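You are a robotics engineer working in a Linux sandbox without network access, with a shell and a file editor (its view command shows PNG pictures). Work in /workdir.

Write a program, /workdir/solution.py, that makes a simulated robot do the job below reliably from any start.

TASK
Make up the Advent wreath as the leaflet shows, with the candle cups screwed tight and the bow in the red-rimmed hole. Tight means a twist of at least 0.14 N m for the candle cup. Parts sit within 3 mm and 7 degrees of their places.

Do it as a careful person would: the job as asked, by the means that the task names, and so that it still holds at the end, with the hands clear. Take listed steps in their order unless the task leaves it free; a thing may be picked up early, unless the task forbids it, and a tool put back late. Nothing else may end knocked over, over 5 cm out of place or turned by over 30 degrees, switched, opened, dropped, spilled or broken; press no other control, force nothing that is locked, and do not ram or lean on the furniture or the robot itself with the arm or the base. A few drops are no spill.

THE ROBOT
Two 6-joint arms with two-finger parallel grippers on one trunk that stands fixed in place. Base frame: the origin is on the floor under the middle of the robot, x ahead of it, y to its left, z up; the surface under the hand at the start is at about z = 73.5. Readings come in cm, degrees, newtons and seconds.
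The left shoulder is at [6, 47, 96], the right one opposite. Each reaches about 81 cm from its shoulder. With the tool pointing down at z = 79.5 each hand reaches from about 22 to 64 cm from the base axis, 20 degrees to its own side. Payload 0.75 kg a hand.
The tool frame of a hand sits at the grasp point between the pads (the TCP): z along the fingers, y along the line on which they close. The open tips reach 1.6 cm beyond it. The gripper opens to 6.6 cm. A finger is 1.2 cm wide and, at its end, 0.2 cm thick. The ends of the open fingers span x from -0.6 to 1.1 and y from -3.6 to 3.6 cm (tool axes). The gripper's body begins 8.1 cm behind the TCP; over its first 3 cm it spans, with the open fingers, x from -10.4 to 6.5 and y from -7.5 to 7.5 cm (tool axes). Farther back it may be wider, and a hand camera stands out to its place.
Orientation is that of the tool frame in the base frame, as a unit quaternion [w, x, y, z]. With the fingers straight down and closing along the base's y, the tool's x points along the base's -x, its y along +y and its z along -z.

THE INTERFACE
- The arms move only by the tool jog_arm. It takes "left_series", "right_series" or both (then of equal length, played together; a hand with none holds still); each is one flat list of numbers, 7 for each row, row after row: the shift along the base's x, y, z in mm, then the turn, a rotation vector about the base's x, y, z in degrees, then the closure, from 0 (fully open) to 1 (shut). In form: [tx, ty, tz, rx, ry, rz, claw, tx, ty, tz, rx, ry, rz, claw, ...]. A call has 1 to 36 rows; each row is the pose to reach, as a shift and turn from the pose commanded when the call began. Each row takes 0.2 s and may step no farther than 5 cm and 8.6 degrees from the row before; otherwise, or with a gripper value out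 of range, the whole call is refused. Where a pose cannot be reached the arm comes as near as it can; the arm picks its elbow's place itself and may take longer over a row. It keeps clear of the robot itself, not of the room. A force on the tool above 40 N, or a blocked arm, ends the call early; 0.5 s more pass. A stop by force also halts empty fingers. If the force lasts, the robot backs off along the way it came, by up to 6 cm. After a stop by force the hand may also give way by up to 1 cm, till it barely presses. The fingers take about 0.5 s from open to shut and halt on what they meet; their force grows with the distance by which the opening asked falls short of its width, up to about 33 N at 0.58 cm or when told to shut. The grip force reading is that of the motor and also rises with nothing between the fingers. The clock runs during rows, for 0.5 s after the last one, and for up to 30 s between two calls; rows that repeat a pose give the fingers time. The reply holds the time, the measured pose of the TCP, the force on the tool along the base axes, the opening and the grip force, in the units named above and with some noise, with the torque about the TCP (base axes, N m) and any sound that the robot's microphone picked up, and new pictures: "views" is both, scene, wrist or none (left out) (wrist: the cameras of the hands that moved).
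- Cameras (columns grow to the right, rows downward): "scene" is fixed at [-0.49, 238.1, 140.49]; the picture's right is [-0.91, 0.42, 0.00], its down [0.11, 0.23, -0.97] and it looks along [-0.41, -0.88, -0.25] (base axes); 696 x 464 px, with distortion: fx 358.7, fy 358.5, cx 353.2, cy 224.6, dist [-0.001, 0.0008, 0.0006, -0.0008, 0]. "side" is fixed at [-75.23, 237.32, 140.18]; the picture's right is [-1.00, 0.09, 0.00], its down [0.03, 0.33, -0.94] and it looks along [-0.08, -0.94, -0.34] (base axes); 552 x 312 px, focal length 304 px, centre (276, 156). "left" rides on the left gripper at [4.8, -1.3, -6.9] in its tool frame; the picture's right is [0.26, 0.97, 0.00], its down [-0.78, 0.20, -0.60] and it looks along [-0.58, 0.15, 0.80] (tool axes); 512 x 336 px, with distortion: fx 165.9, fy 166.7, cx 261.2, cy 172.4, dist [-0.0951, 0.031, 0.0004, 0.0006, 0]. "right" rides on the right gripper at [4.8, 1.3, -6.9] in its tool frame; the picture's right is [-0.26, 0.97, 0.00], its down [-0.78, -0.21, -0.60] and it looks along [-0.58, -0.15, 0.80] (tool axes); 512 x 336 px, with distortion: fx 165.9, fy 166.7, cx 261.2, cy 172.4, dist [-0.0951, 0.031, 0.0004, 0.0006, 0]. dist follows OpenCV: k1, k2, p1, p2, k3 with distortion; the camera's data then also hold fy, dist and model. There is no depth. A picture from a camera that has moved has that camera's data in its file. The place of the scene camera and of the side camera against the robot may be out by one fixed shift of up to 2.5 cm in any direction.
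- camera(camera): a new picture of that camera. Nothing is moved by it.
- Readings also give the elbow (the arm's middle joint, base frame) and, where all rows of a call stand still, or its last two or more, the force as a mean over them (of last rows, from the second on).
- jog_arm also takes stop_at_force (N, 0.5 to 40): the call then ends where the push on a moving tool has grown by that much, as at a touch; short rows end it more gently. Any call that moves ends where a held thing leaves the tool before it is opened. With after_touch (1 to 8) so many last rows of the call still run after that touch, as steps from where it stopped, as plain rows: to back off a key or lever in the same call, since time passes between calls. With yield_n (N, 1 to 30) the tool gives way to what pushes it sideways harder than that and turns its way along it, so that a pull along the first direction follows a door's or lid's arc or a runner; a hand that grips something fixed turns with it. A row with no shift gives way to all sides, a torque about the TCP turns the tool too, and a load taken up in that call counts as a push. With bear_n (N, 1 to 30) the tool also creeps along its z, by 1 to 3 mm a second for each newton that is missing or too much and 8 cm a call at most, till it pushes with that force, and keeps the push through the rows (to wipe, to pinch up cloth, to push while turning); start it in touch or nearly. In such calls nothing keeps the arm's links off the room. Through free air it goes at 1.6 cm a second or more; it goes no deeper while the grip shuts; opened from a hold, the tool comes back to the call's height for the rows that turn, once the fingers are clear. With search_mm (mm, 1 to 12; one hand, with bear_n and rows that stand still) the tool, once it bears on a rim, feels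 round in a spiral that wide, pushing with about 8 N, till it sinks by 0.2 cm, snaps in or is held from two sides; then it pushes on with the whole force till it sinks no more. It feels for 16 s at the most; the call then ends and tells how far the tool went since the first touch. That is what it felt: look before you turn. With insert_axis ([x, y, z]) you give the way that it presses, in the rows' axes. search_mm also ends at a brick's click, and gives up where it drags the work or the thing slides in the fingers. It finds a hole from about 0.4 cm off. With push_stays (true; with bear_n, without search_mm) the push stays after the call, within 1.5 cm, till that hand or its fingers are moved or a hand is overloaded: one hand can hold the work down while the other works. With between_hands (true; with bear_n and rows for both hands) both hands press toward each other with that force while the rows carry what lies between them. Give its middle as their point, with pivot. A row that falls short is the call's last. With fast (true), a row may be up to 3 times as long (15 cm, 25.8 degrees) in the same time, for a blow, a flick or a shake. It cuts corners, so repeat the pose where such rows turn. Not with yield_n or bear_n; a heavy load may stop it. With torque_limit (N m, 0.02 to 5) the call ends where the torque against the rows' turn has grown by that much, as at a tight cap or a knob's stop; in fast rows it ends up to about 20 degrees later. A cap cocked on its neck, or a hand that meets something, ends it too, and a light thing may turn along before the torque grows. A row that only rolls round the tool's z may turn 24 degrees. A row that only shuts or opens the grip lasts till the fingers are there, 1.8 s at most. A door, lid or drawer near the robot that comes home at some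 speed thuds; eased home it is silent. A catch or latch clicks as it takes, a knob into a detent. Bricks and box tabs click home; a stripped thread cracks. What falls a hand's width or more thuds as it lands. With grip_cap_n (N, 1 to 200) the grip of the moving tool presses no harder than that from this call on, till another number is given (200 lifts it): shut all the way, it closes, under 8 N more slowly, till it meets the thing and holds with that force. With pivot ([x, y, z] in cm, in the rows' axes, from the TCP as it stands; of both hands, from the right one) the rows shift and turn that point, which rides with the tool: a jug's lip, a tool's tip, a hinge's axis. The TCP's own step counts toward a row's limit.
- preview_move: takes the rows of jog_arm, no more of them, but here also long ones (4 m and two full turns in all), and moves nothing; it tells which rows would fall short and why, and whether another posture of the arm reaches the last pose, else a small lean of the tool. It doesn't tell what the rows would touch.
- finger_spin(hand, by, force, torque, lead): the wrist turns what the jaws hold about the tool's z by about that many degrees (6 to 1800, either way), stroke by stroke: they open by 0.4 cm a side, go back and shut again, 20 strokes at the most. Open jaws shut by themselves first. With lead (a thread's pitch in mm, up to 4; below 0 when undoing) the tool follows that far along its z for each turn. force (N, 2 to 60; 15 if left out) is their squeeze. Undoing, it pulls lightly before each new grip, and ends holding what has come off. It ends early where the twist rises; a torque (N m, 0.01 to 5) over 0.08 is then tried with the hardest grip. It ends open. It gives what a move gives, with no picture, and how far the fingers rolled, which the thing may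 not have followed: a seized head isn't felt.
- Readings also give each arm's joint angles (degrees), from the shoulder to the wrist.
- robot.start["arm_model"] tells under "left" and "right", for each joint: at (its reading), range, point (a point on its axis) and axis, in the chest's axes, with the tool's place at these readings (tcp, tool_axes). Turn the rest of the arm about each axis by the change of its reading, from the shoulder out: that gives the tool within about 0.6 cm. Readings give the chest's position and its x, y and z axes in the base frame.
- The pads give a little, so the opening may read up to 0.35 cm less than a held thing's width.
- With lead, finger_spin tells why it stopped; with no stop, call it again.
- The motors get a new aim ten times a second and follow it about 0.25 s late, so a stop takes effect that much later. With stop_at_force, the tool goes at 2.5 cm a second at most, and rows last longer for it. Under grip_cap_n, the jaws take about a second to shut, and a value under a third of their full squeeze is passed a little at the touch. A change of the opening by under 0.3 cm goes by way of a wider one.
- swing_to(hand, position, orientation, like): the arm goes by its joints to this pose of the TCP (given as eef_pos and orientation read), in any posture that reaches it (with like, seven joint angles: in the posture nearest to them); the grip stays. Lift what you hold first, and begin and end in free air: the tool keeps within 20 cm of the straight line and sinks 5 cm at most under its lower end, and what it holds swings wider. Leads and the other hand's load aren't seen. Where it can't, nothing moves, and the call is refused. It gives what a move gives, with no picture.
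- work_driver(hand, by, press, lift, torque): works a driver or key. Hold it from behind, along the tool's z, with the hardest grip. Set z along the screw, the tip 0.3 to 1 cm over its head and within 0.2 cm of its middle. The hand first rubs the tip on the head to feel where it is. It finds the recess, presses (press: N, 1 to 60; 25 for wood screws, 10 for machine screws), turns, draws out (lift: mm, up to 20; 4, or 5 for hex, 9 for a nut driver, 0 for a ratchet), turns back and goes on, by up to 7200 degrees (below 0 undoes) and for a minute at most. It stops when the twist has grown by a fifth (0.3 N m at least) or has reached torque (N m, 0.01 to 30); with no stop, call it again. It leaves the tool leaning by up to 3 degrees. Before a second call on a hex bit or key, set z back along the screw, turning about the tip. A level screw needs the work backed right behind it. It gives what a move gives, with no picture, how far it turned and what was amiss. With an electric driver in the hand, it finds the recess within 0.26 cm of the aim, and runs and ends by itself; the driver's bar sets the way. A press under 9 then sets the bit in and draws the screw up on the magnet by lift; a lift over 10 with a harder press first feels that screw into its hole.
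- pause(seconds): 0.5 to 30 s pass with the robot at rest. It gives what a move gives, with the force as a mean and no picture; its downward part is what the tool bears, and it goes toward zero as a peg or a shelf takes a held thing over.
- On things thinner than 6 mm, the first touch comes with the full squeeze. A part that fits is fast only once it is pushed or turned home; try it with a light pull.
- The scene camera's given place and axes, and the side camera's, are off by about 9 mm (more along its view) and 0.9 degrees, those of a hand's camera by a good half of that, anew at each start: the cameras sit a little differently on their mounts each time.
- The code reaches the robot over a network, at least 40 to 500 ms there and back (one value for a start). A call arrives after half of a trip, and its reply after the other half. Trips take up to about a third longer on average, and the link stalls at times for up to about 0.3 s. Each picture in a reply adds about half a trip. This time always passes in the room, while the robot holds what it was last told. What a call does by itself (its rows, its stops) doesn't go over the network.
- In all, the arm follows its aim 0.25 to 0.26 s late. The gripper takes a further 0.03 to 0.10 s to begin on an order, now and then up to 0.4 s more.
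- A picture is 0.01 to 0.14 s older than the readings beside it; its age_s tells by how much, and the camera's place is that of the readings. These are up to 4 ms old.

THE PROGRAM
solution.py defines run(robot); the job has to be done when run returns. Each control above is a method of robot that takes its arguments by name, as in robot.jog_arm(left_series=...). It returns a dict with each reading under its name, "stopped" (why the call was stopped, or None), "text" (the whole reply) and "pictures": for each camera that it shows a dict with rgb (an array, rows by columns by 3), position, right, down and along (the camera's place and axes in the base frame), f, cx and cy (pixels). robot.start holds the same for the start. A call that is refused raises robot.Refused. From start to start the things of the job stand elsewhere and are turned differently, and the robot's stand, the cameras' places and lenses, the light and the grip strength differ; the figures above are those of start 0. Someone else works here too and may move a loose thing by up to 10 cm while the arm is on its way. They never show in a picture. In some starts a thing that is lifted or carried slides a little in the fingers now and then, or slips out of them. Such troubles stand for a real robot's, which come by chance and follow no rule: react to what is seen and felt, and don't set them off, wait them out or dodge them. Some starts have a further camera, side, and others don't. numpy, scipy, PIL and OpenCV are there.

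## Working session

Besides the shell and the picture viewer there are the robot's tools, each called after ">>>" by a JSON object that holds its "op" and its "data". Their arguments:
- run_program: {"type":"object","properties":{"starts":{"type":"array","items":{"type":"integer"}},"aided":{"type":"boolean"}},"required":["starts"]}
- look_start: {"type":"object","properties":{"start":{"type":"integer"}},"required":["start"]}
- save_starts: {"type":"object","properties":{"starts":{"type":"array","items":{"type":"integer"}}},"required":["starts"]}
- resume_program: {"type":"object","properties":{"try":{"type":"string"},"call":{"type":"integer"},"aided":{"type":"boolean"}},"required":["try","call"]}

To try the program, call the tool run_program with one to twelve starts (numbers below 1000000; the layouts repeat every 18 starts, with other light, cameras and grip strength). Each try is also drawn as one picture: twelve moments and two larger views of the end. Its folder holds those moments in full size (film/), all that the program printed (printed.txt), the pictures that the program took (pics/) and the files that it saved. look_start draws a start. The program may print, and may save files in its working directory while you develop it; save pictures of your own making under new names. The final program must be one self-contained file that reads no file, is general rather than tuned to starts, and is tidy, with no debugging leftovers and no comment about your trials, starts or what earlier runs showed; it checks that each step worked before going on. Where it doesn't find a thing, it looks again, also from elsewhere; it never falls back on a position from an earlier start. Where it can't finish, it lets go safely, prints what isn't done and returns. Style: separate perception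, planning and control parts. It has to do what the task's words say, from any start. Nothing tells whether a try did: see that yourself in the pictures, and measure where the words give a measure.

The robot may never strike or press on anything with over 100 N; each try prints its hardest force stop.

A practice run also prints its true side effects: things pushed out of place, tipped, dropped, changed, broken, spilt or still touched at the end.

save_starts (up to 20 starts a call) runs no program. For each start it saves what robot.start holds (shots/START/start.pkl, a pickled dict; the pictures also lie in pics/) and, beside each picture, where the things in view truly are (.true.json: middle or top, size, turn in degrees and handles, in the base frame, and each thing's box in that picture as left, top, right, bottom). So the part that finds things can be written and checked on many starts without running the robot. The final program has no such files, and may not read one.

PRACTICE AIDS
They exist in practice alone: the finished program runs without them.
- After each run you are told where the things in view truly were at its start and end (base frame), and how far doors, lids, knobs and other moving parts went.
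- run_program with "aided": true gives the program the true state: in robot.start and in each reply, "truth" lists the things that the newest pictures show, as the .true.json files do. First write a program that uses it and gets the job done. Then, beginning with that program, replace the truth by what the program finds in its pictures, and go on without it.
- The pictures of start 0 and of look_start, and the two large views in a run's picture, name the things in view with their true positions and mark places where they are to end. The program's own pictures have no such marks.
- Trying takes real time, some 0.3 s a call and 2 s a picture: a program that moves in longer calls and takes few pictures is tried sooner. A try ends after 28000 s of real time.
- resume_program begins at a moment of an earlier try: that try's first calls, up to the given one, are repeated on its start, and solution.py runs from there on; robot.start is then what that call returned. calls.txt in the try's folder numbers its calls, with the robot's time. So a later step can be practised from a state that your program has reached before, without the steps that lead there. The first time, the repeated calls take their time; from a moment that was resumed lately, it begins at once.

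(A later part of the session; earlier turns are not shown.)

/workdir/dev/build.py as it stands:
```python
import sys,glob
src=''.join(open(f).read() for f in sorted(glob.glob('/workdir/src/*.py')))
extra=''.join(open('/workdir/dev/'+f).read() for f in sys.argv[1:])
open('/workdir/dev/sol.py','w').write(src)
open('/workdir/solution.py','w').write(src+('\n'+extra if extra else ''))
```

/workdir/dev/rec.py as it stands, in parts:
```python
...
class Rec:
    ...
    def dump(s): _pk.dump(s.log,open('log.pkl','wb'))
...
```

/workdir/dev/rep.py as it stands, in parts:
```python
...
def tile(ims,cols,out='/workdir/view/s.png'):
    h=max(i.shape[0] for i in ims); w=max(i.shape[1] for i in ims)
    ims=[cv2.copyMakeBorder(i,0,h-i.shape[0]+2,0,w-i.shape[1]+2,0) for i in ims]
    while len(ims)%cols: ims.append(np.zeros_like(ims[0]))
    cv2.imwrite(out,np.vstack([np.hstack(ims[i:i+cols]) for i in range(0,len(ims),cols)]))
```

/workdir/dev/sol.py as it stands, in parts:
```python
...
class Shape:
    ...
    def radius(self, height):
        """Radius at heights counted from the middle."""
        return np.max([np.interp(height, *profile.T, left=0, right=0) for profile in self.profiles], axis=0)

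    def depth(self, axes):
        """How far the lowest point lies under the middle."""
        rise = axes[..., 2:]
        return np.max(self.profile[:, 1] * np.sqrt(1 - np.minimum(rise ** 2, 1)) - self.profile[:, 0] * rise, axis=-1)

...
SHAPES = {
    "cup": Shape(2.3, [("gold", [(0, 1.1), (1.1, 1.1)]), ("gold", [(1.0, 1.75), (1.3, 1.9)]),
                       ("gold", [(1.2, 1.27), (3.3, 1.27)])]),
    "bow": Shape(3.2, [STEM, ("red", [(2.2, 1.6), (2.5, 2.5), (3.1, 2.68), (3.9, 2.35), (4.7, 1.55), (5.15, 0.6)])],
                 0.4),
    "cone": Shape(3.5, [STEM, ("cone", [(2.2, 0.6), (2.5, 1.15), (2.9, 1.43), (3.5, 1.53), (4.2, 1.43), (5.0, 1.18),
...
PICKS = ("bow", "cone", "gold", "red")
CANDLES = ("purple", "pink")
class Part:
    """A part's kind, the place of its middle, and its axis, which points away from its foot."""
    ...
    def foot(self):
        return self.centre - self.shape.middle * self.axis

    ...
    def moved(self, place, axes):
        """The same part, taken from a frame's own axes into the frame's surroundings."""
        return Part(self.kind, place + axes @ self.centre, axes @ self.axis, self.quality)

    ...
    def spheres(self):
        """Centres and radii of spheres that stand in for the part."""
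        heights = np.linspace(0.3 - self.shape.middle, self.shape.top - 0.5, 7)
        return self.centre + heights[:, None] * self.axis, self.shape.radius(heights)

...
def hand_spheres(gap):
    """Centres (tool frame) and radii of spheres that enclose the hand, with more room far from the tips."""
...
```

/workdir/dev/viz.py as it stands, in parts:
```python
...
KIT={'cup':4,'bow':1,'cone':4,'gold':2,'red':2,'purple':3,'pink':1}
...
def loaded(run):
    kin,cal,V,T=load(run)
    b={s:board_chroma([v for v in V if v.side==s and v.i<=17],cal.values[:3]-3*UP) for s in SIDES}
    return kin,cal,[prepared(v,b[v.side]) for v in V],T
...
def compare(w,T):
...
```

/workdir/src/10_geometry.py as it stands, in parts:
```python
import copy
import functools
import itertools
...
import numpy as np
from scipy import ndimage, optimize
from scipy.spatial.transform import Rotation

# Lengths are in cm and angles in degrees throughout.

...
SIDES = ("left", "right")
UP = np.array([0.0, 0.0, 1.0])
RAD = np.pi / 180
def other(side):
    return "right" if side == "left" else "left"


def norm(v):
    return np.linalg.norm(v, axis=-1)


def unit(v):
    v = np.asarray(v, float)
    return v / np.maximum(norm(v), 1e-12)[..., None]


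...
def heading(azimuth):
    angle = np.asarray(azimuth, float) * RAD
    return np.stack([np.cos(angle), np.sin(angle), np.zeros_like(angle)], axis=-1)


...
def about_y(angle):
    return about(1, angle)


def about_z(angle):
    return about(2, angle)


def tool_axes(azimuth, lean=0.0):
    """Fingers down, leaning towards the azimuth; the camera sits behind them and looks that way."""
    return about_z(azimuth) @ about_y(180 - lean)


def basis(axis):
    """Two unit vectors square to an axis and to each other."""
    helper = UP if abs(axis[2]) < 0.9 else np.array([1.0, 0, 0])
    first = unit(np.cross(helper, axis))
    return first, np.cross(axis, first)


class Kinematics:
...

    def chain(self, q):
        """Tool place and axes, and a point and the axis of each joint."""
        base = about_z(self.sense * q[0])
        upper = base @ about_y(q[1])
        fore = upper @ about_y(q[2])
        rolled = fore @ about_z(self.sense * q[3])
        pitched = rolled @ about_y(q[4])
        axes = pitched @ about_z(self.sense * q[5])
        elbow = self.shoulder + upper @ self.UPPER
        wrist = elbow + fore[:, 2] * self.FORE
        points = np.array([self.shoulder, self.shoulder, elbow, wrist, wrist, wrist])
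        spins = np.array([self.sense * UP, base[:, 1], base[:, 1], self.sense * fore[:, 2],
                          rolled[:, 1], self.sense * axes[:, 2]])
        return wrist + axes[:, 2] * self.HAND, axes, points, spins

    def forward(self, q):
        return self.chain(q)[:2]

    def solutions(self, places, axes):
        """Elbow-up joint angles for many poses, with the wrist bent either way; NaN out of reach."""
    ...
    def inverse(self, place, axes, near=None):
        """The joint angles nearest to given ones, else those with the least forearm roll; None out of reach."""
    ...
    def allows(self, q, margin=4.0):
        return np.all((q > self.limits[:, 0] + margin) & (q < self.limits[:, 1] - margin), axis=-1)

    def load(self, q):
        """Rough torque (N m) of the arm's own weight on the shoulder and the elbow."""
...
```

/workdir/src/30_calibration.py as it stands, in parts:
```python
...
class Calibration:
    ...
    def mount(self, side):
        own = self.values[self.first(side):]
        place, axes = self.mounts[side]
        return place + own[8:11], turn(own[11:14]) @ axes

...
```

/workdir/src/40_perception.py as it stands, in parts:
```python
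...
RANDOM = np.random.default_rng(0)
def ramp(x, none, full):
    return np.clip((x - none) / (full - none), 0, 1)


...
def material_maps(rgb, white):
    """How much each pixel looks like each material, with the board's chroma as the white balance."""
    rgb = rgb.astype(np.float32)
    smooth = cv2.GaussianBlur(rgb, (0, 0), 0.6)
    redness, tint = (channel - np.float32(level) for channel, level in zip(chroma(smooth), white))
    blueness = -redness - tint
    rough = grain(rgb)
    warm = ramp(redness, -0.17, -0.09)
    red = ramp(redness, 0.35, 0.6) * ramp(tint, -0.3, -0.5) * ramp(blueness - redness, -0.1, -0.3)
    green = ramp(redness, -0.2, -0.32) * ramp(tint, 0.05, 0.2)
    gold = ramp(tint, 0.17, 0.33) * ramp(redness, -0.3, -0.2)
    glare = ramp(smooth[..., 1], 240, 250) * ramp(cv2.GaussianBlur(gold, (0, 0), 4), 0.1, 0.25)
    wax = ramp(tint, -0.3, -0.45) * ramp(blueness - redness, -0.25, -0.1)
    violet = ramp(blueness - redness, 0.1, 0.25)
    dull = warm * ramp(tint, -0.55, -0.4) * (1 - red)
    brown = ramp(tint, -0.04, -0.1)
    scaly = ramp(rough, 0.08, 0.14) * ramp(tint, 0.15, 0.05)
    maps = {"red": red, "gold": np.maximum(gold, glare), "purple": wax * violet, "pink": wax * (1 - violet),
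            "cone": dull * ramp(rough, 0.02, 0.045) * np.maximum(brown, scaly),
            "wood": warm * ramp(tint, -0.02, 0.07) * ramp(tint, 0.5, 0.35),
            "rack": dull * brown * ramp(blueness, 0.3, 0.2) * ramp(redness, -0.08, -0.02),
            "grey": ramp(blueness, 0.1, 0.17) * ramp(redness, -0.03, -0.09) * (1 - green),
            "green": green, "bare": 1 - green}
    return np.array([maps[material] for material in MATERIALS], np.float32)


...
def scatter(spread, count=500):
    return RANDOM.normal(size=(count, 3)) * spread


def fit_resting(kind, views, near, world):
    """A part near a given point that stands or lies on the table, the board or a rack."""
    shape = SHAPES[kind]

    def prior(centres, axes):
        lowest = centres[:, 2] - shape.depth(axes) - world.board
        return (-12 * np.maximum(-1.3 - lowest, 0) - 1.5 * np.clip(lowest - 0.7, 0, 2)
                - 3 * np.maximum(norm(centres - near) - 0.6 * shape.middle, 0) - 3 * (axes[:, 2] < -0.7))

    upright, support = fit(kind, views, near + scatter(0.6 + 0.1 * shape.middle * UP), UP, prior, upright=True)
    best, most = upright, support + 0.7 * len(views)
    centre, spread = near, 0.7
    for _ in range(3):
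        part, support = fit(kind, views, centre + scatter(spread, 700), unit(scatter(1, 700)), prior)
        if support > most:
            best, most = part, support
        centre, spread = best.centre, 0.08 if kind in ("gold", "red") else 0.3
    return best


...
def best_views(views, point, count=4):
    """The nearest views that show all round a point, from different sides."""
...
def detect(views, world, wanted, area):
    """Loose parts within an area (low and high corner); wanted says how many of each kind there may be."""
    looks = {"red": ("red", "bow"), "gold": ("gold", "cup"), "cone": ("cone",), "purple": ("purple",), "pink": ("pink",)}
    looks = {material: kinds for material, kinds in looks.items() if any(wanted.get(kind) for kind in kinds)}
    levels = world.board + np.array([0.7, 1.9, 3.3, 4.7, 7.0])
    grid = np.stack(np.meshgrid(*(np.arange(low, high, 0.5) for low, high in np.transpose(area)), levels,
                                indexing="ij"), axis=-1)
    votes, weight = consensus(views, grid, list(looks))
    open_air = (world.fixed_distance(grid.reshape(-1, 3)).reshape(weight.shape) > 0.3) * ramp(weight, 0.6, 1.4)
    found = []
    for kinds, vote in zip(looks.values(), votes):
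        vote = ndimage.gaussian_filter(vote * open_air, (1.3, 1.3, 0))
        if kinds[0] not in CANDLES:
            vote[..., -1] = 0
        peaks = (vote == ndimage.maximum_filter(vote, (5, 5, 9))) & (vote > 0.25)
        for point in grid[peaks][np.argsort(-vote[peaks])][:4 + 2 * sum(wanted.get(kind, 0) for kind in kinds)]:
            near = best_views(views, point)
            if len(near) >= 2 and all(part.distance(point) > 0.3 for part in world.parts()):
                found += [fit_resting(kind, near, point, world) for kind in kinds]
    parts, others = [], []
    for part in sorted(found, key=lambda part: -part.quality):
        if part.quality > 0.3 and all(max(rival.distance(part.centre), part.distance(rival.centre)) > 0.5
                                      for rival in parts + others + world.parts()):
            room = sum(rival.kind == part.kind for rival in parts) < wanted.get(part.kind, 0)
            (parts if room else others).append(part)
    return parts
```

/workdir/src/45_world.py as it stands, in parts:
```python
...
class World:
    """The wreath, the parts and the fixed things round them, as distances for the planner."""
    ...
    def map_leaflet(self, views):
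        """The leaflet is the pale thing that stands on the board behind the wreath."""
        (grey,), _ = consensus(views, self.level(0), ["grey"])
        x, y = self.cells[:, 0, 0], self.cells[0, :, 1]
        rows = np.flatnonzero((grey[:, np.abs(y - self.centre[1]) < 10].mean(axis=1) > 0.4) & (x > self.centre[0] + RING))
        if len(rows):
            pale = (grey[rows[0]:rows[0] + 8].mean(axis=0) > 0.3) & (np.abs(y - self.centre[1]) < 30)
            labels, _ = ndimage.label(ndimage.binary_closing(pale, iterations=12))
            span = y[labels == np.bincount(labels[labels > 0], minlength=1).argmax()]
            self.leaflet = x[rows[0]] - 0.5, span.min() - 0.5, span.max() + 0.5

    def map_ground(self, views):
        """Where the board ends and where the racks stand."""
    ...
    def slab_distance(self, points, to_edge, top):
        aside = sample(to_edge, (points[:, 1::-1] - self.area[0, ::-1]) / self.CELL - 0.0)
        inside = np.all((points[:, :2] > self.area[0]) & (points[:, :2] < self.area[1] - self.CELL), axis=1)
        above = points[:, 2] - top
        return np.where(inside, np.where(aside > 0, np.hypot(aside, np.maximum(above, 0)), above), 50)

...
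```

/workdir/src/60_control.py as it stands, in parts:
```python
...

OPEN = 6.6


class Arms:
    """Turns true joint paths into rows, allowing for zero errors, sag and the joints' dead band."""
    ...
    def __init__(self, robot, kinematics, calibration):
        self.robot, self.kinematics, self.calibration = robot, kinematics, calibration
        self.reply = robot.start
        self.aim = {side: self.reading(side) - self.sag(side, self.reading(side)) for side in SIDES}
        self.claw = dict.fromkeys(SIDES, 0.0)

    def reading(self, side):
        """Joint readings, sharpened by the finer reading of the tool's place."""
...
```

View /workdir/view/s.png

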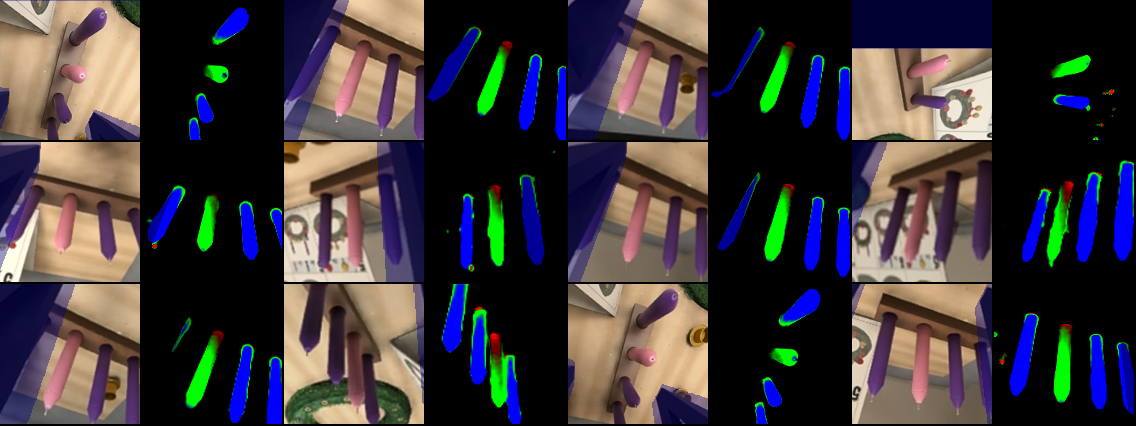

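```bash
cd /workdir; python3 - <<'E'
p='src/40_perception.py'; s=open(p).read()
s=s.replace('''    wax = ramp(tint, -0.3, -0.45) * ramp(blueness - redness, -0.25, -0.1)
    violet = ramp(blueness - redness, 0.1, 0.25)
''','''    wax = ramp(tint, -0.3, -0.45) * ramp(blueness - redness, -0.55, -0.35)
    violet = ramp(cv2.GaussianBlur(wax * (blueness - redness), (0, 0), 2) / (cv2.GaussianBlur(wax, (0, 0), 2) + 1e-3),
                  0.15, 0.3)
''')
s=s.replace('ramp(blueness - redness, -0.1, -0.3)\n    green','ramp(blueness - redness, -0.25, -0.45)\n    green')
s=s.replace('''        if kinds[0] not in CANDLES:
            vote[..., -1] = 0
''','''        if kinds[0] in CANDLES:
            vote[..., -2] = 1.2 * vote[..., -3:].mean(axis=-1)
        else:
            vote[..., -2] = 0
        vote[..., -1] = 0
''')
s=s.replace('[0.7, 1.9, 3.3, 4.7, 7.0]','[0.7, 1.9, 3.3, 4.7, 7.0, 10.0]').replace('(5, 5, 9))','(5, 5, 11))')
s=s.replace('''            near = best_views(views, point)
''','''            near = best_views(views, point, 6 if kinds[0] in CANDLES else 4)
''')
s=s.replace('[:4 + 2 * sum(','[:6 + 2 * sum(')
s=s.replace('''    best, most = upright, support + 0.7 * len(views)
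''','''    best, most = upright, support + 0.3 * shape.middle * len(views)
''')
open(p,'w').write(s)
p='src/45_world.py'; s=open(p).read()
s=s.replace('x[rows[0]] - 0.5,','x[rows[0]] - 1.0,').replace(' / self.CELL - 0.0)',' / self.CELL)')
open(p,'w').write(s)
p='src/10_geometry.py'; s=open(p).read()
old=s[s.index('    def chain(self, q):'):s.index('    def forward(self, q):')]
new='''    def chain(self, q):
        """Tool place and axes, and a point and the axis of each joint, for any number of postures."""
        base = about_z(self.sense * q[..., 0])
        upper = base @ about_y(q[..., 1])
        fore = upper @ about_y(q[..., 2])
        rolled = fore @ about_z(self.sense * q[..., 3])
        axes = rolled @ about_y(q[..., 4]) @ about_z(self.sense * q[..., 5])
        elbow = self.shoulder + upper @ self.UPPER
        wrist = elbow + fore[..., 2] * self.FORE
        shoulder = np.broadcast_to(self.shoulder, elbow.shape)
        points = np.stack([shoulder, shoulder, elbow, wrist, wrist, wrist], axis=-2)
        spins = np.stack([self.sense * base[..., 2], base[..., 1], base[..., 1], self.sense * fore[..., 2],
                          rolled[..., 1], self.sense * axes[..., 2]], axis=-2)
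        return wrist + axes[..., 2] * self.HAND, axes, points, spins

'''
s=s.replace(old,new)
s=s.replace('''def basis(axis):
    """Two unit vectors square to an axis and to each other."""
    helper = UP if abs(axis[2]) < 0.9 else np.array([1.0, 0, 0])
    first = unit(np.cross(helper, axis))
    return first, np.cross(axis, first)
''','''def frame(axis, beside=None):
    """Axes with z along a given axis and y as near to a second direction as can be."""
    if beside is None:
        beside = np.where(np.abs(axis[..., 2:]) < 0.9, np.cross(UP, axis), [0.0, 1.0, 0.0])
    x = unit(np.cross(beside, axis))
    return np.stack([x, np.cross(axis, x), axis + 0 * x], axis=-1)


def basis(axis):
    """Two unit vectors square to an axis and to each other."""
    return frame(axis).T[:2]


def apply(matrices, vectors):
    return np.einsum("...ij,...j->...i", matrices, vectors)
''')
s=s.replace('from scipy import ndimage, optimize\n','from scipy import ndimage\nfrom scipy.sparse.csgraph import dijkstra\nfrom scipy.spatial.distance import cdist\n')
s=s.replace('import copy\n','import collections\nimport copy\n')
open(p,'w').write(s)
E
cat > src/50_planning.py <<'E'


# ======================================================================
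# Planning: grips, viewpoints and routes
# ======================================================================

OPEN = 6.6
# For each kind: heights to grip at, leans of the hand that show the camera its foot (the best first), the grip's
# force, the tilt at which it rests on the board, and how far it goes into its place.
Handling = collections.namedtuple("Handling", "heights leans squeeze rest depth")
PICK_LEANS = (45, 52, 38, 60, 67)
CANDLE_LEANS = (45, 35, 25, 55, 65)
HANDLING = {
    "cup": Handling((2.9,), (0, 12, -12, 24, -24, 35), 20, 0, 0.75),
    "bow": Handling((3.1,), PICK_LEANS, 40, 52, 2.2),
    "cone": Handling((3.55,), PICK_LEANS, 40, 88, 2.2),
    "gold": Handling((4.22,), PICK_LEANS, 20, 72, 2.2),
    "red": Handling((4.22,), PICK_LEANS, 20, 72, 2.2),
    "purple": Handling((5.5, 7, 8.5, 10), CANDLE_LEANS, 20, 0, 2.2),
    "pink": Handling((5.5, 7, 8.5, 10), CANDLE_LEANS, 20, 0, 2.2),
}
CAMERA = np.array([4.8, 0.0, -6.9])
STAND_OFF = 4.5
Move = collections.namedtuple("Move", "cost side part grip pose goal")


def width_of(kind):
    shape = SHAPES[kind]
    return 2 * float(shape.radius(HANDLING[kind].heights[0] - shape.middle))


def opening(kind):
    return min(round(width_of(kind) + 1.1, 1), OPEN)


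def way_out(axes):
    """The direction in which open fingers leave what lies between them."""
    return unit(UP - axes[..., 1] * axes[..., 2, 1, None] - axes[..., 2])


@functools.cache
def grips_for(kind, seating):
    """Ways to hold a part, as its pose in the tool frame, and a cost for each."""
    shape, handling = SHAPES[kind], HANDLING[kind]
    points, radii = hand_spheres(round(width_of(kind) + 0.7, 1))
    grips, costs = [], []
    leans = handling.leans if seating else range(-120, 121, 15)
    for lean, height, back in itertools.product(leans, handling.heights, (0, 0.45, 0.9)):
        axis = np.array([-np.sin(lean * RAD), 0, -np.cos(lean * RAD)])
        grip = Part(kind, [0.15 * (kind != "cup"), 0, back] + (shape.middle - height) * axis, axis)
        sight = grip.foot - 2 * axis - CAMERA
        if np.all(grip.distance(points) > radii - 0.1) and (not seating or sight[0] < 0.08 * sight[2]):
            grips.append(grip)
            costs.append(1.5 * back ** 2 + seating * abs(lean - leans[0]) / (12 if kind == "cup" else 40))
    return grips, np.array(costs)


class Planner:
    """Chooses hand poses that the arms reach in a good posture and clear of everything."""

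    SPINS = np.arange(0, 360, 15)

    def __init__(self, arms, world):
        self.arms, self.world = arms, world
        self.leeway = 0.15

    def body(self, side, q, gap, held=None):
        """Spheres round an arm, its hand and what that holds, for many postures."""
        places, axes, joints, _ = self.arms.kinematics[side].chain(q)
        centres, radii = hand_spheres(round(gap, 1))
        if held is not None:
            centres, radii = (np.concatenate(pair) for pair in zip((centres, radii), held.spheres()))
        shares = np.linspace(0.2, 1, 5)[:, None]
        links = [joints[:, None, i] + shares * (joints[:, None, i + 1] - joints[:, None, i]) for i in (1, 2)]
        points = np.concatenate([places[:, None] + centres @ np.swapaxes(axes, 1, 2), *links], axis=1)
        return points, np.r_[radii, [5.0] * 5, [4.0] * 5]

    def arm_distance(self, side, points):
        """From an arm as it stands."""
        (theirs,), radii = self.body(side, self.arms.joints(side)[None], self.arms.gap(side), self.arms.held[side])
        distance = np.full(len(points), 50.0)
        near = np.all((points > theirs.min(axis=0) - 12) & (points < theirs.max(axis=0) + 12), axis=1)
        if near.any():
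            distance[near] = (cdist(points[near], theirs) - radii).min(axis=1)
        return distance

    def clearance(self, side, q, gap, held=None, without=(), give=0.0):
        points, radii = self.body(side, q, gap, held)
        flat = points.reshape(-1, 3)
        distance = np.minimum(self.world.distance(flat, without, give), self.arm_distance(other(side), flat) - 1.0)
        return (distance.reshape(len(q), -1) - radii).min(axis=1)

    def posture(self, side, q):
        """A cost that keeps the arm from its limits and from a straight elbow or wrist."""
        cost = (1.5 * ramp(q[..., 2], 50, 24) + ramp(q[..., 2], 135, 160) + 1.5 * ramp(q[..., 4], 40, 18)
                + np.abs(q[..., 3]) / 120 + ramp(np.abs(q[..., 5]), 140, 175))
        allowed = self.arms.kinematics[side].allows(q, 9) & (q[..., 2] > 24) & (q[..., 2] < 160) & (q[..., 4] > 18)
        return np.where(allowed, cost, np.inf)

    def joints(self, side, places, axes):
        return self.arms.kinematics[side].solutions(places, axes)[0]

    def work_cost(self, side, places, axes, gap, without):
        """Cost of many poses for taking or leaving a part, with the ways in and out."""
        back = way_out(axes)
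        stations = [self.joints(side, places + shift, axes) for shift in (0, 1.5 * back, STAND_OFF * back, 2.5 * UP, 5 * UP)]
        postures = np.array([self.posture(side, q) for q in stations])
        cost = np.where((axes[:, 2, 2] < -0.2) & np.isfinite(postures).all(axis=0), postures[0], np.inf)
        room = np.full(len(cost), 0.8)
        for q in stations:
            live = np.flatnonzero(np.isfinite(cost) & (room > -self.leeway))
            if len(live):
                room[live] = np.minimum(room[live], self.clearance(side, q[live], gap, None, without, 0.25))
        return np.where(room > -self.leeway, cost + 4 * (0.8 - room) ** 2, np.inf)

    def best_poses(self, side, part, grips, without=(), watch=None, like=None):
        """For each grip, the cost, place and axes of the best hand pose round a part; the camera may have to see a
        point, and the axes to stay like given ones."""
        own = frame(np.array([grip.axis for grip in grips]), [0.0, 1.0, 0.0])
        spins = self.SPINS if like is None else self.SPINS / 2 - 90
        start = frame(part.axis, None if like is None else like[:, 1])
        axes = ((start @ about_z(spins)) @ np.swapaxes(own, 1, 2)[:, None]).reshape(-1, 3, 3)
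        places = part.centre - apply(axes, np.repeat([grip.centre for grip in grips], len(spins), axis=0))
        cost = self.work_cost(side, places, axes, opening(part.kind), without)
        if like is not None:
            cost += np.tile(np.abs(spins) / 20 + 0.5 * (spins != 0), len(grips))
        live = np.flatnonzero(np.isfinite(cost))
        if watch is not None and len(live):
            cameras = places[live] + axes[live] @ CAMERA + (HANDLING[part.kind].depth + 0.5) * UP
            cost[live] += 6 * ramp(self.sight_room(cameras, watch), 0.6, 0.0)
        best = np.argmin(cost.reshape(len(grips), -1), axis=1) + len(spins) * np.arange(len(grips))
        return cost[best], places[best], axes[best]

    def sight_room(self, cameras, target, arm=None, without=()):
        """How far the lines from cameras to a target stay from everything."""
        steps = np.linspace(2.2, norm(cameras - target), 12).T
        points = (target + steps[..., None] * unit(cameras - target)[:, None]).reshape(-1, 3)
        room = self.world.distance(points, without)
        if arm is not None:
            room = np.minimum(room, self.arm_distance(arm, points))
        return room.reshape(len(cameras), -1).min(axis=1)

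    def seating(self, side, site, grips, like=None):
        """Best poses in which a hand leaves a part at its site."""
        kind = grips[0].kind
        seat = self.world.seat(site, kind)
        mouth = seat.foot + HANDLING[kind].depth * UP
        return self.best_poses(side, seat.moved(0.6 * (kind in PICKS) * UP, np.eye(3)), grips, (), mouth, like)

    def carry(self, side, part, grips, costs, goal=None):
        """The best move that takes a part with one of some grips, each with its further cost."""
        usable = np.flatnonzero(np.isfinite(costs))
        if not len(usable):
            return Move(np.inf, side, part, None, None, goal)
        cost, places, axes = self.best_poses(side, part, [grips[index] for index in usable], (part,))
        best = np.argmin(cost + costs[usable])
        return Move(cost[best] + costs[usable[best]], side, part, grips[usable[best]], (places[best], axes[best]), goal)

    def rests(self, part):
        """Poses on the board, in or beside the wreath, in which a part may be put down for a new grip."""
        tilt = HANDLING[part.kind].rest
        spots = [(0, 0), (-3, 0), (0, 3.5), (0, -3.5), (3, 0), (-13, 15), (-13, -15), (-3, 21), (-3, -21)]
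        for spot, azimuth in itertools.product(spots, range(0, 360, 45) if tilt else [0]):
            axis = heading(azimuth) * np.sin(tilt * RAD) + UP * np.cos(tilt * RAD)
            rest = Part(part.kind, [*(self.world.centre[:2] + spot), self.world.board + part.shape.depth(axis)], axis)
            points, radii = rest.spheres()
            points[:, 2] = self.world.board + 2.4
            if np.all(self.world.distance(points, (part,)) > np.minimum(radii + 1.0, 2.3)):
                yield rest

    def next_move(self, site, parts):
        """The best move of one of some parts to a site or, if none gets there, to where it can be gripped anew."""
        grips, costs = grips_for(parts[0].kind, True)
        at_site = {side: costs + self.seating(side, site, grips)[0] for side in SIDES}

        def direct(part):
            return min((self.carry(side, part, grips, at_site[side]) for side in SIDES), key=lambda move: move.cost)

        best = min(map(direct, parts), key=lambda move: move.cost)
        if best.cost < 8:
            return best
        any_grips, any_costs = grips_for(parts[0].kind, False)
        takes = [(side, part, *self.best_poses(side, part, any_grips, (part,))) for side in SIDES for part in parts]
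        takes = sorted(takes, key=lambda take: np.min(take[2] + any_costs))[:3]
        onward = [(direct(rest).cost + norm(rest.centre - self.world.centre) / 15, rest) for rest in self.rests(parts[0])]
        for further, rest in sorted(onward, key=lambda pair: pair[0]):
            for side, part, cost, places, axes in takes:
                usable = np.flatnonzero(further + 2.5 + cost + any_costs < best.cost)
                if len(usable):
                    total = further + 2.5 + (cost + any_costs)[usable] + self.best_poses(
                        side, rest, [any_grips[index] for index in usable], (part,))[0]
                    index = usable[np.argmin(total)]
                    if total.min() < best.cost:
                        best = Move(total.min(), side, part, any_grips[index], (places[index], axes[index]), rest)
        return best if np.isfinite(best.cost) else None

    def outlooks(self, side, targets, sights, distances):
        """Postures, at random, whose camera sees targets from given directions clear of the fingers, with costs."""
        count = len(sights)
        rays = unit(np.c_[-np.tan(RANDOM.uniform(6, 18, count) * RAD), RANDOM.uniform(-0.3, 0.3, count), np.ones(count)])
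        axes = frame(-sights, scatter(1, count)) @ np.swapaxes(frame(rays), 1, 2)
        cameras = targets + sights * distances[:, None]
        q = self.joints(side, cameras - axes @ self.arms.calibration.mount(side)[0], axes)
        cost = self.posture(side, q) + np.abs(q - self.arms.joints(side)).max(axis=1) / 150
        live = np.flatnonzero(np.isfinite(cost))
        if len(live):
            room = self.clearance(side, q[live], self.arms.gap(side))
            cost[live] = np.where(room > 0.8, cost[live] + ramp(room, 2, 0.8), np.inf)
        return q, cameras, axes, np.nan_to_num(cost, nan=np.inf, posinf=np.inf)

    def vantage(self, side, target, distance, dislike, without=()):
        """A posture from which a hand sees a target; dislike gives a cost to each direction from the target."""
        sights = unit(scatter(1, 20000))
        sights = sights[sights[:, 2] > 0.25]
        sights = sights[RANDOM.choice(np.argsort(dislike(sights))[:len(sights) // 2], 7000)]
        distances = distance * RANDOM.uniform(1, 1.7, len(sights))
        q, cameras, _, cost = self.outlooks(side, target, sights, distances)
        cost = 0.5 * cost + dislike(sights) + 4 * (distances / distance - 1)
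        live = np.argsort(cost)[:600]
        cost = cost[live] + 8 * ramp(self.sight_room(cameras[live], target, other(side), without), 0.7, 0.0)
        return q[live[np.argmin(cost)]] if np.isfinite(cost.min()) else None

    def survey_pose(self, side, points, need):
        """The posture that shows most of what needs seeing, which points it shows, and their need's sum."""
        count = 2500
        targets = points[RANDOM.choice(len(points), count, p=need / need.sum())] + scatter([4, 4, 0], count)
        sights = unit(UP + scatter([0.4, 0.4, 0], count))
        q, cameras, axes, cost = self.outlooks(side, targets, sights, RANDOM.uniform(22, 32, count))
        offsets = points - cameras[:, None]
        x, y, z = np.moveaxis(offsets @ axes, -1, 0)
        shown = ((x < -0.02 * z) & (x > -0.45 * z) & (np.abs(y) < 0.9 * z)) * ramp(norm(offsets), 42, 30) * ramp(
            -unit(offsets)[..., 2], 0.55, 0.75)
        gain = np.minimum(shown, need).sum(axis=1) / (1 + 0.1 * cost)
        return q[gain.argmax()], shown[gain.argmax()], gain.max()

    def route(self, side, goal):
        """Postures between which an arm moves straight in its joints to reach a goal untouched; None if there are none."""
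        arm, gap, held = self.arms.kinematics[side], self.arms.gap(side), self.arms.held[side]
        ends = np.array([self.arms.joints(side), goal])
        places, axes = arm.forward(ends)
        shifts = [length * way for way in (UP, -axes[..., 2], unit(arm.shoulder - places + 30 * UP)) for length in (4, 8, 14)]
        lifted = np.vstack([self.joints(side, places + shift, axes) for shift in shifts])
        shares = RANDOM.uniform(0, 1, (60, 1))
        between = ends[0] + shares * (ends[1] - ends[0]) + RANDOM.normal(size=(60, 6)) * [12, 12, 15, 10, 15, 10] - [0, 12, 0, 0, 0, 0]
        nodes = np.vstack([lifted, between])
        nodes = np.vstack([ends, nodes[np.isfinite(self.posture(side, nodes))]])
        rooms = self.clearance(side, nodes, gap, held)

        def free(a, b):
            path = np.linspace(nodes[a], nodes[b], 3 + int(np.abs(nodes[a] - nodes[b]) @ [1, 1, 0.8, 0.3, 0.4, 0.2] / 1.2))
            from_ends = norm(arm.forward(path)[0][:, None] - places)
            return np.all(self.clearance(side, path, gap, held) > np.minimum(
                1.5, (rooms[:2] - 0.25 + 0.25 * from_ends).min(axis=1)))

        lengths = 15 + norm((nodes[:, None] - nodes) * [1, 1, 1, 0.4, 0.5, 0.3])
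        cramped = 2 + np.flatnonzero(rooms[2:] < 1.0)
        lengths[cramped] = lengths[:, cramped] = 0
        checked = set()
        for _ in range(400):
            distance, towards = dijkstra(lengths, indices=1, return_predecessors=True)
            if not np.isfinite(distance[0]):
                break
            way = [0]
            while way[-1] != 1:
                way.append(towards[way[-1]])
            for a, b in zip(way, way[1:]):
                if (a, b) not in checked and not free(a, b):
                    lengths[a, b] = lengths[b, a] = 0
                    break
                checked.add((a, b))
            else:
                return nodes[way[1:]]
        return None
E
python3 - <<'E'
p='/workdir/src/60_control.py'; s=open(p).read()
s=s.replace('OPEN = 6.6\n\n\n','')
s=s.replace("        self.claw = dict.fromkeys(SIDES, 0.0)\n","        self.claw = dict.fromkeys(SIDES, 0.0)\n        self.held = dict.fromkeys(SIDES)\n")
open(p,'w').write(s)
E
cd dev; python3 build.py; cat > plan0.py <<'E'
from viz import *
class FakeArms:
    def __init__(s,kin,cal):
        s.kinematics,s.calibration=kin,cal; s.held=dict.fromkeys(SIDES)
        s.q={k:kin[k].inverse(np.array([28,36*g,102.]),tool_axes(0)) for k,g in zip(SIDES,(1,-1))}
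    def joints(s,k): return s.q[k]
    def gap(s,k): return 0.5
def world_of(run):
    f=f'/tmp/w/{run}.world'
    if not os.path.exists(f):
        kin,cal,V,T=loaded(run); w=World(cal); w.map_leaflet(V); w.loose=detect(V,w,KIT,w.area); w.map_ground(V); compare(w,T)
        cal.sightings=[]; pickle.dump((kin,cal,w),open(f,'wb'))
    kin,cal,w=pickle.load(open(f,'rb'))
    for p in w.loose: p.shape=SHAPES[p.kind]
    return kin,cal,w
STEPS_=[(5,'cup'),(1,'cup'),(8,'cup'),(12,'cup'),(0,'bow'),(9,'cone'),(11,'cone'),(4,'cone'),(2,'cone'),(7,'gold'),(6,'gold'),(10,'red'),(3,'red'),(8,'purple'),(5,'purple'),(12,'pink'),(1,'purple')]
if __name__=='__main__':
  import sys
  for run in sys.argv[1:]:
    kin,cal,w=world_of(run); P=Planner(FakeArms(kin,cal),w); print(run,w.centre)
    for site,kind in STEPS_:
        for n in range(3):
            parts=[p for p in w.loose if p.kind==kind]
            if not parts: print(site,kind,'none'); break
            t0=time.time(); m=P.next_move(site,parts)
            if m is None: print(site,kind,'NO MOVE',[(p.centre,round(p.tilt)) for p in parts]); break
            g=m.grip; print(site,kind,m.side[0],'%.1f'%m.cost,m.part.centre.round(),round(m.part.tilt),'lean',round(np.arctan2(-g.axis[0],-g.axis[2])/RAD),'h%.1f'%(-g.foot@g.axis),('relay',(m.goal.centre-w.centre)[:2].round()) if m.goal else '','%.0fs'%(time.time()-t0))
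            w.loose.remove(m.part)
            if m.goal is None: break
            w.loose.append(m.goal)
        w.seated.setdefault(site,[]).append(kind)
E
python3 plan0.py 012_start1 012_start16
```

```text
   extra [('gold', array([ 66.85, -36.61,  75.89]), np.float64(0.7))] minq 0.38
012_start1 [41.61  5.69 77.21]
5 cup l 0.0 [44. 48. 76.] 0 lean 0 h2.9  0s
1 cup l 1.1 [27. 35. 76.] 0 lean -12 h2.9  0s
8 cup l 3.0 [51. 52. 75.] 60 lean 24 h3.3  0s
12 cup l 1.6 [27. 43. 76.] 0 lean -12 h2.9  0s
0 bow l 1.4 [ 31. -14.  77.] 0 lean 38 h3.2  0s
9 cone r 1.2 [ 45. -37.  76.] 48 lean 45 h4.0  0s
11 cone r 1.7 [ 55. -37.  76.] 50 lean 45 h4.3  0s
4 cone r 8.5 [ 59. -40.  75.] 96 lean -105 h3.2 ('relay', array([ 0., -4.])) 1s
4 cone l 2.7 [42.  2. 76.] 88 lean 60 h4.1  0s
2 cone r 8.3 [ 51. -34.  76.] 98 lean -90 h3.4 ('relay', array([ 0., -4.])) 0s
2 cone l 2.9 [42.  2. 76.] 88 lean 67 h4.0  0s
7 gold r 3.0 [ 67. -37.  76.] 62 lean 38 h5.0  0s
6 gold r 7.6 [ 50. -29.  76.] 67 lean 75 h4.6 ('relay', array([ 0., -4.])) 1s
6 gold l 2.4 [42.  2. 76.] 72 lean 52 h4.9  0s
10 red r 2.9 [ 37. -29.  76.] 71 lean 38 h5.0  0s
3 red r 7.5 [ 43. -16.  78.] 0 lean -45 h4.8 ('relay', array([3., 0.])) 1s
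3 red l 2.5 [45.  6. 76.] 72 lean 60 h4.6  0s
8 purple l 0.6 [54. 43. 81.] 0 lean 35 h7.1  0s
5 purple l 0.7 [54. 38. 81.] 0 lean 45 h5.6  0s
12 pink l 0.7 [54. 32. 81.] 0 lean 25 h10.1  0s
1 purple l 0.7 [54. 26. 81.] 0 lean 45 h5.6  0s
   MISSING pink [53.6, 16.2, 81.2] 0
   MISSING red [74.0, -46.5, 75.6] 70
   extra [('cup', array([52.14, 35.48, 76.43]), np.float64(0.75)), ('pink', array([53.17, 15.99, 84.03]), np.float64(0.46))] minq 0.32
012_start16 [ 40.75 -10.07  78.02]
5 cup l 2.5 [35. 33. 77.] 11 lean 24 h3.3  0s
1 cup l 0.4 [28. 24. 77.] 0 lean 0 h2.9  0s
8 cup l 3.1 [52. 35. 76.] 45 lean 30 h3.3 ('relay', array([0., 0.])) 0s
8 cup r 0.0 [ 41. -10.  77.] 0 lean 0 h2.9  0s
12 cup l 3.2 [63. 28. 78.] 0 lean -30 h2.9 ('relay', array([-3.,  0.])) 0s
12 cup r 0.0 [ 38. -10.  77.] 0 lean 0 h2.9  0s
0 bow r 4.9 [ 30. -45.  77.] 47 lean -75 h3.2 ('relay', array([0., 0.])) 1s
0 bow r 0.8 [ 41. -10.  77.] 52 lean 38 h3.2  0s
9 cone r 2.0 [ 59. -50.  77.] 93 lean 45 h4.0  0s
11 cone r 3.2 [ 30. -40.  76.] 96 lean 52 h3.9  0s
4 cone r 7.3 [ 48. -34.  76.] 100 lean 90 h3.7 ('relay', array([0., 4.])) 1s
4 cone l 3.2 [41. -7. 77.] 88 lean 52 h4.2  0s
2 cone r 9.2 [ 57. -35.  76.] 94 lean -105 h3.2 ('relay', array([0., 4.])) 1s
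2 cone l 2.7 [41. -7. 77.] 88 lean 67 h4.0  0s
7 gold r 1.4 [ 34. -48.  77.] 70 lean 45 h4.6  0s
6 gold r 4.9 [ 35. -33.  76.] 69 lean 60 h4.8  0s
10 red r 2.7 [ 49. -28.  77.] 73 lean 60 h4.8  0s
3 red none
8 purple l 3.6 [53. 27. 82.] 0 lean 30 h10.1 ('relay', array([-3.,  0.])) 1s
8 purple r 0.6 [ 38. -10.  82.] 0 lean 45 h5.6  0s
5 purple l 0.7 [53. 22. 82.] 0 lean 35 h7.1  0s
12 pink l 1.0 [53. 16. 84.] 0 lean 45 h5.6  0s
1 purple l 0.6 [53. 10. 82.] 0 lean 25 h10.1  0s
```

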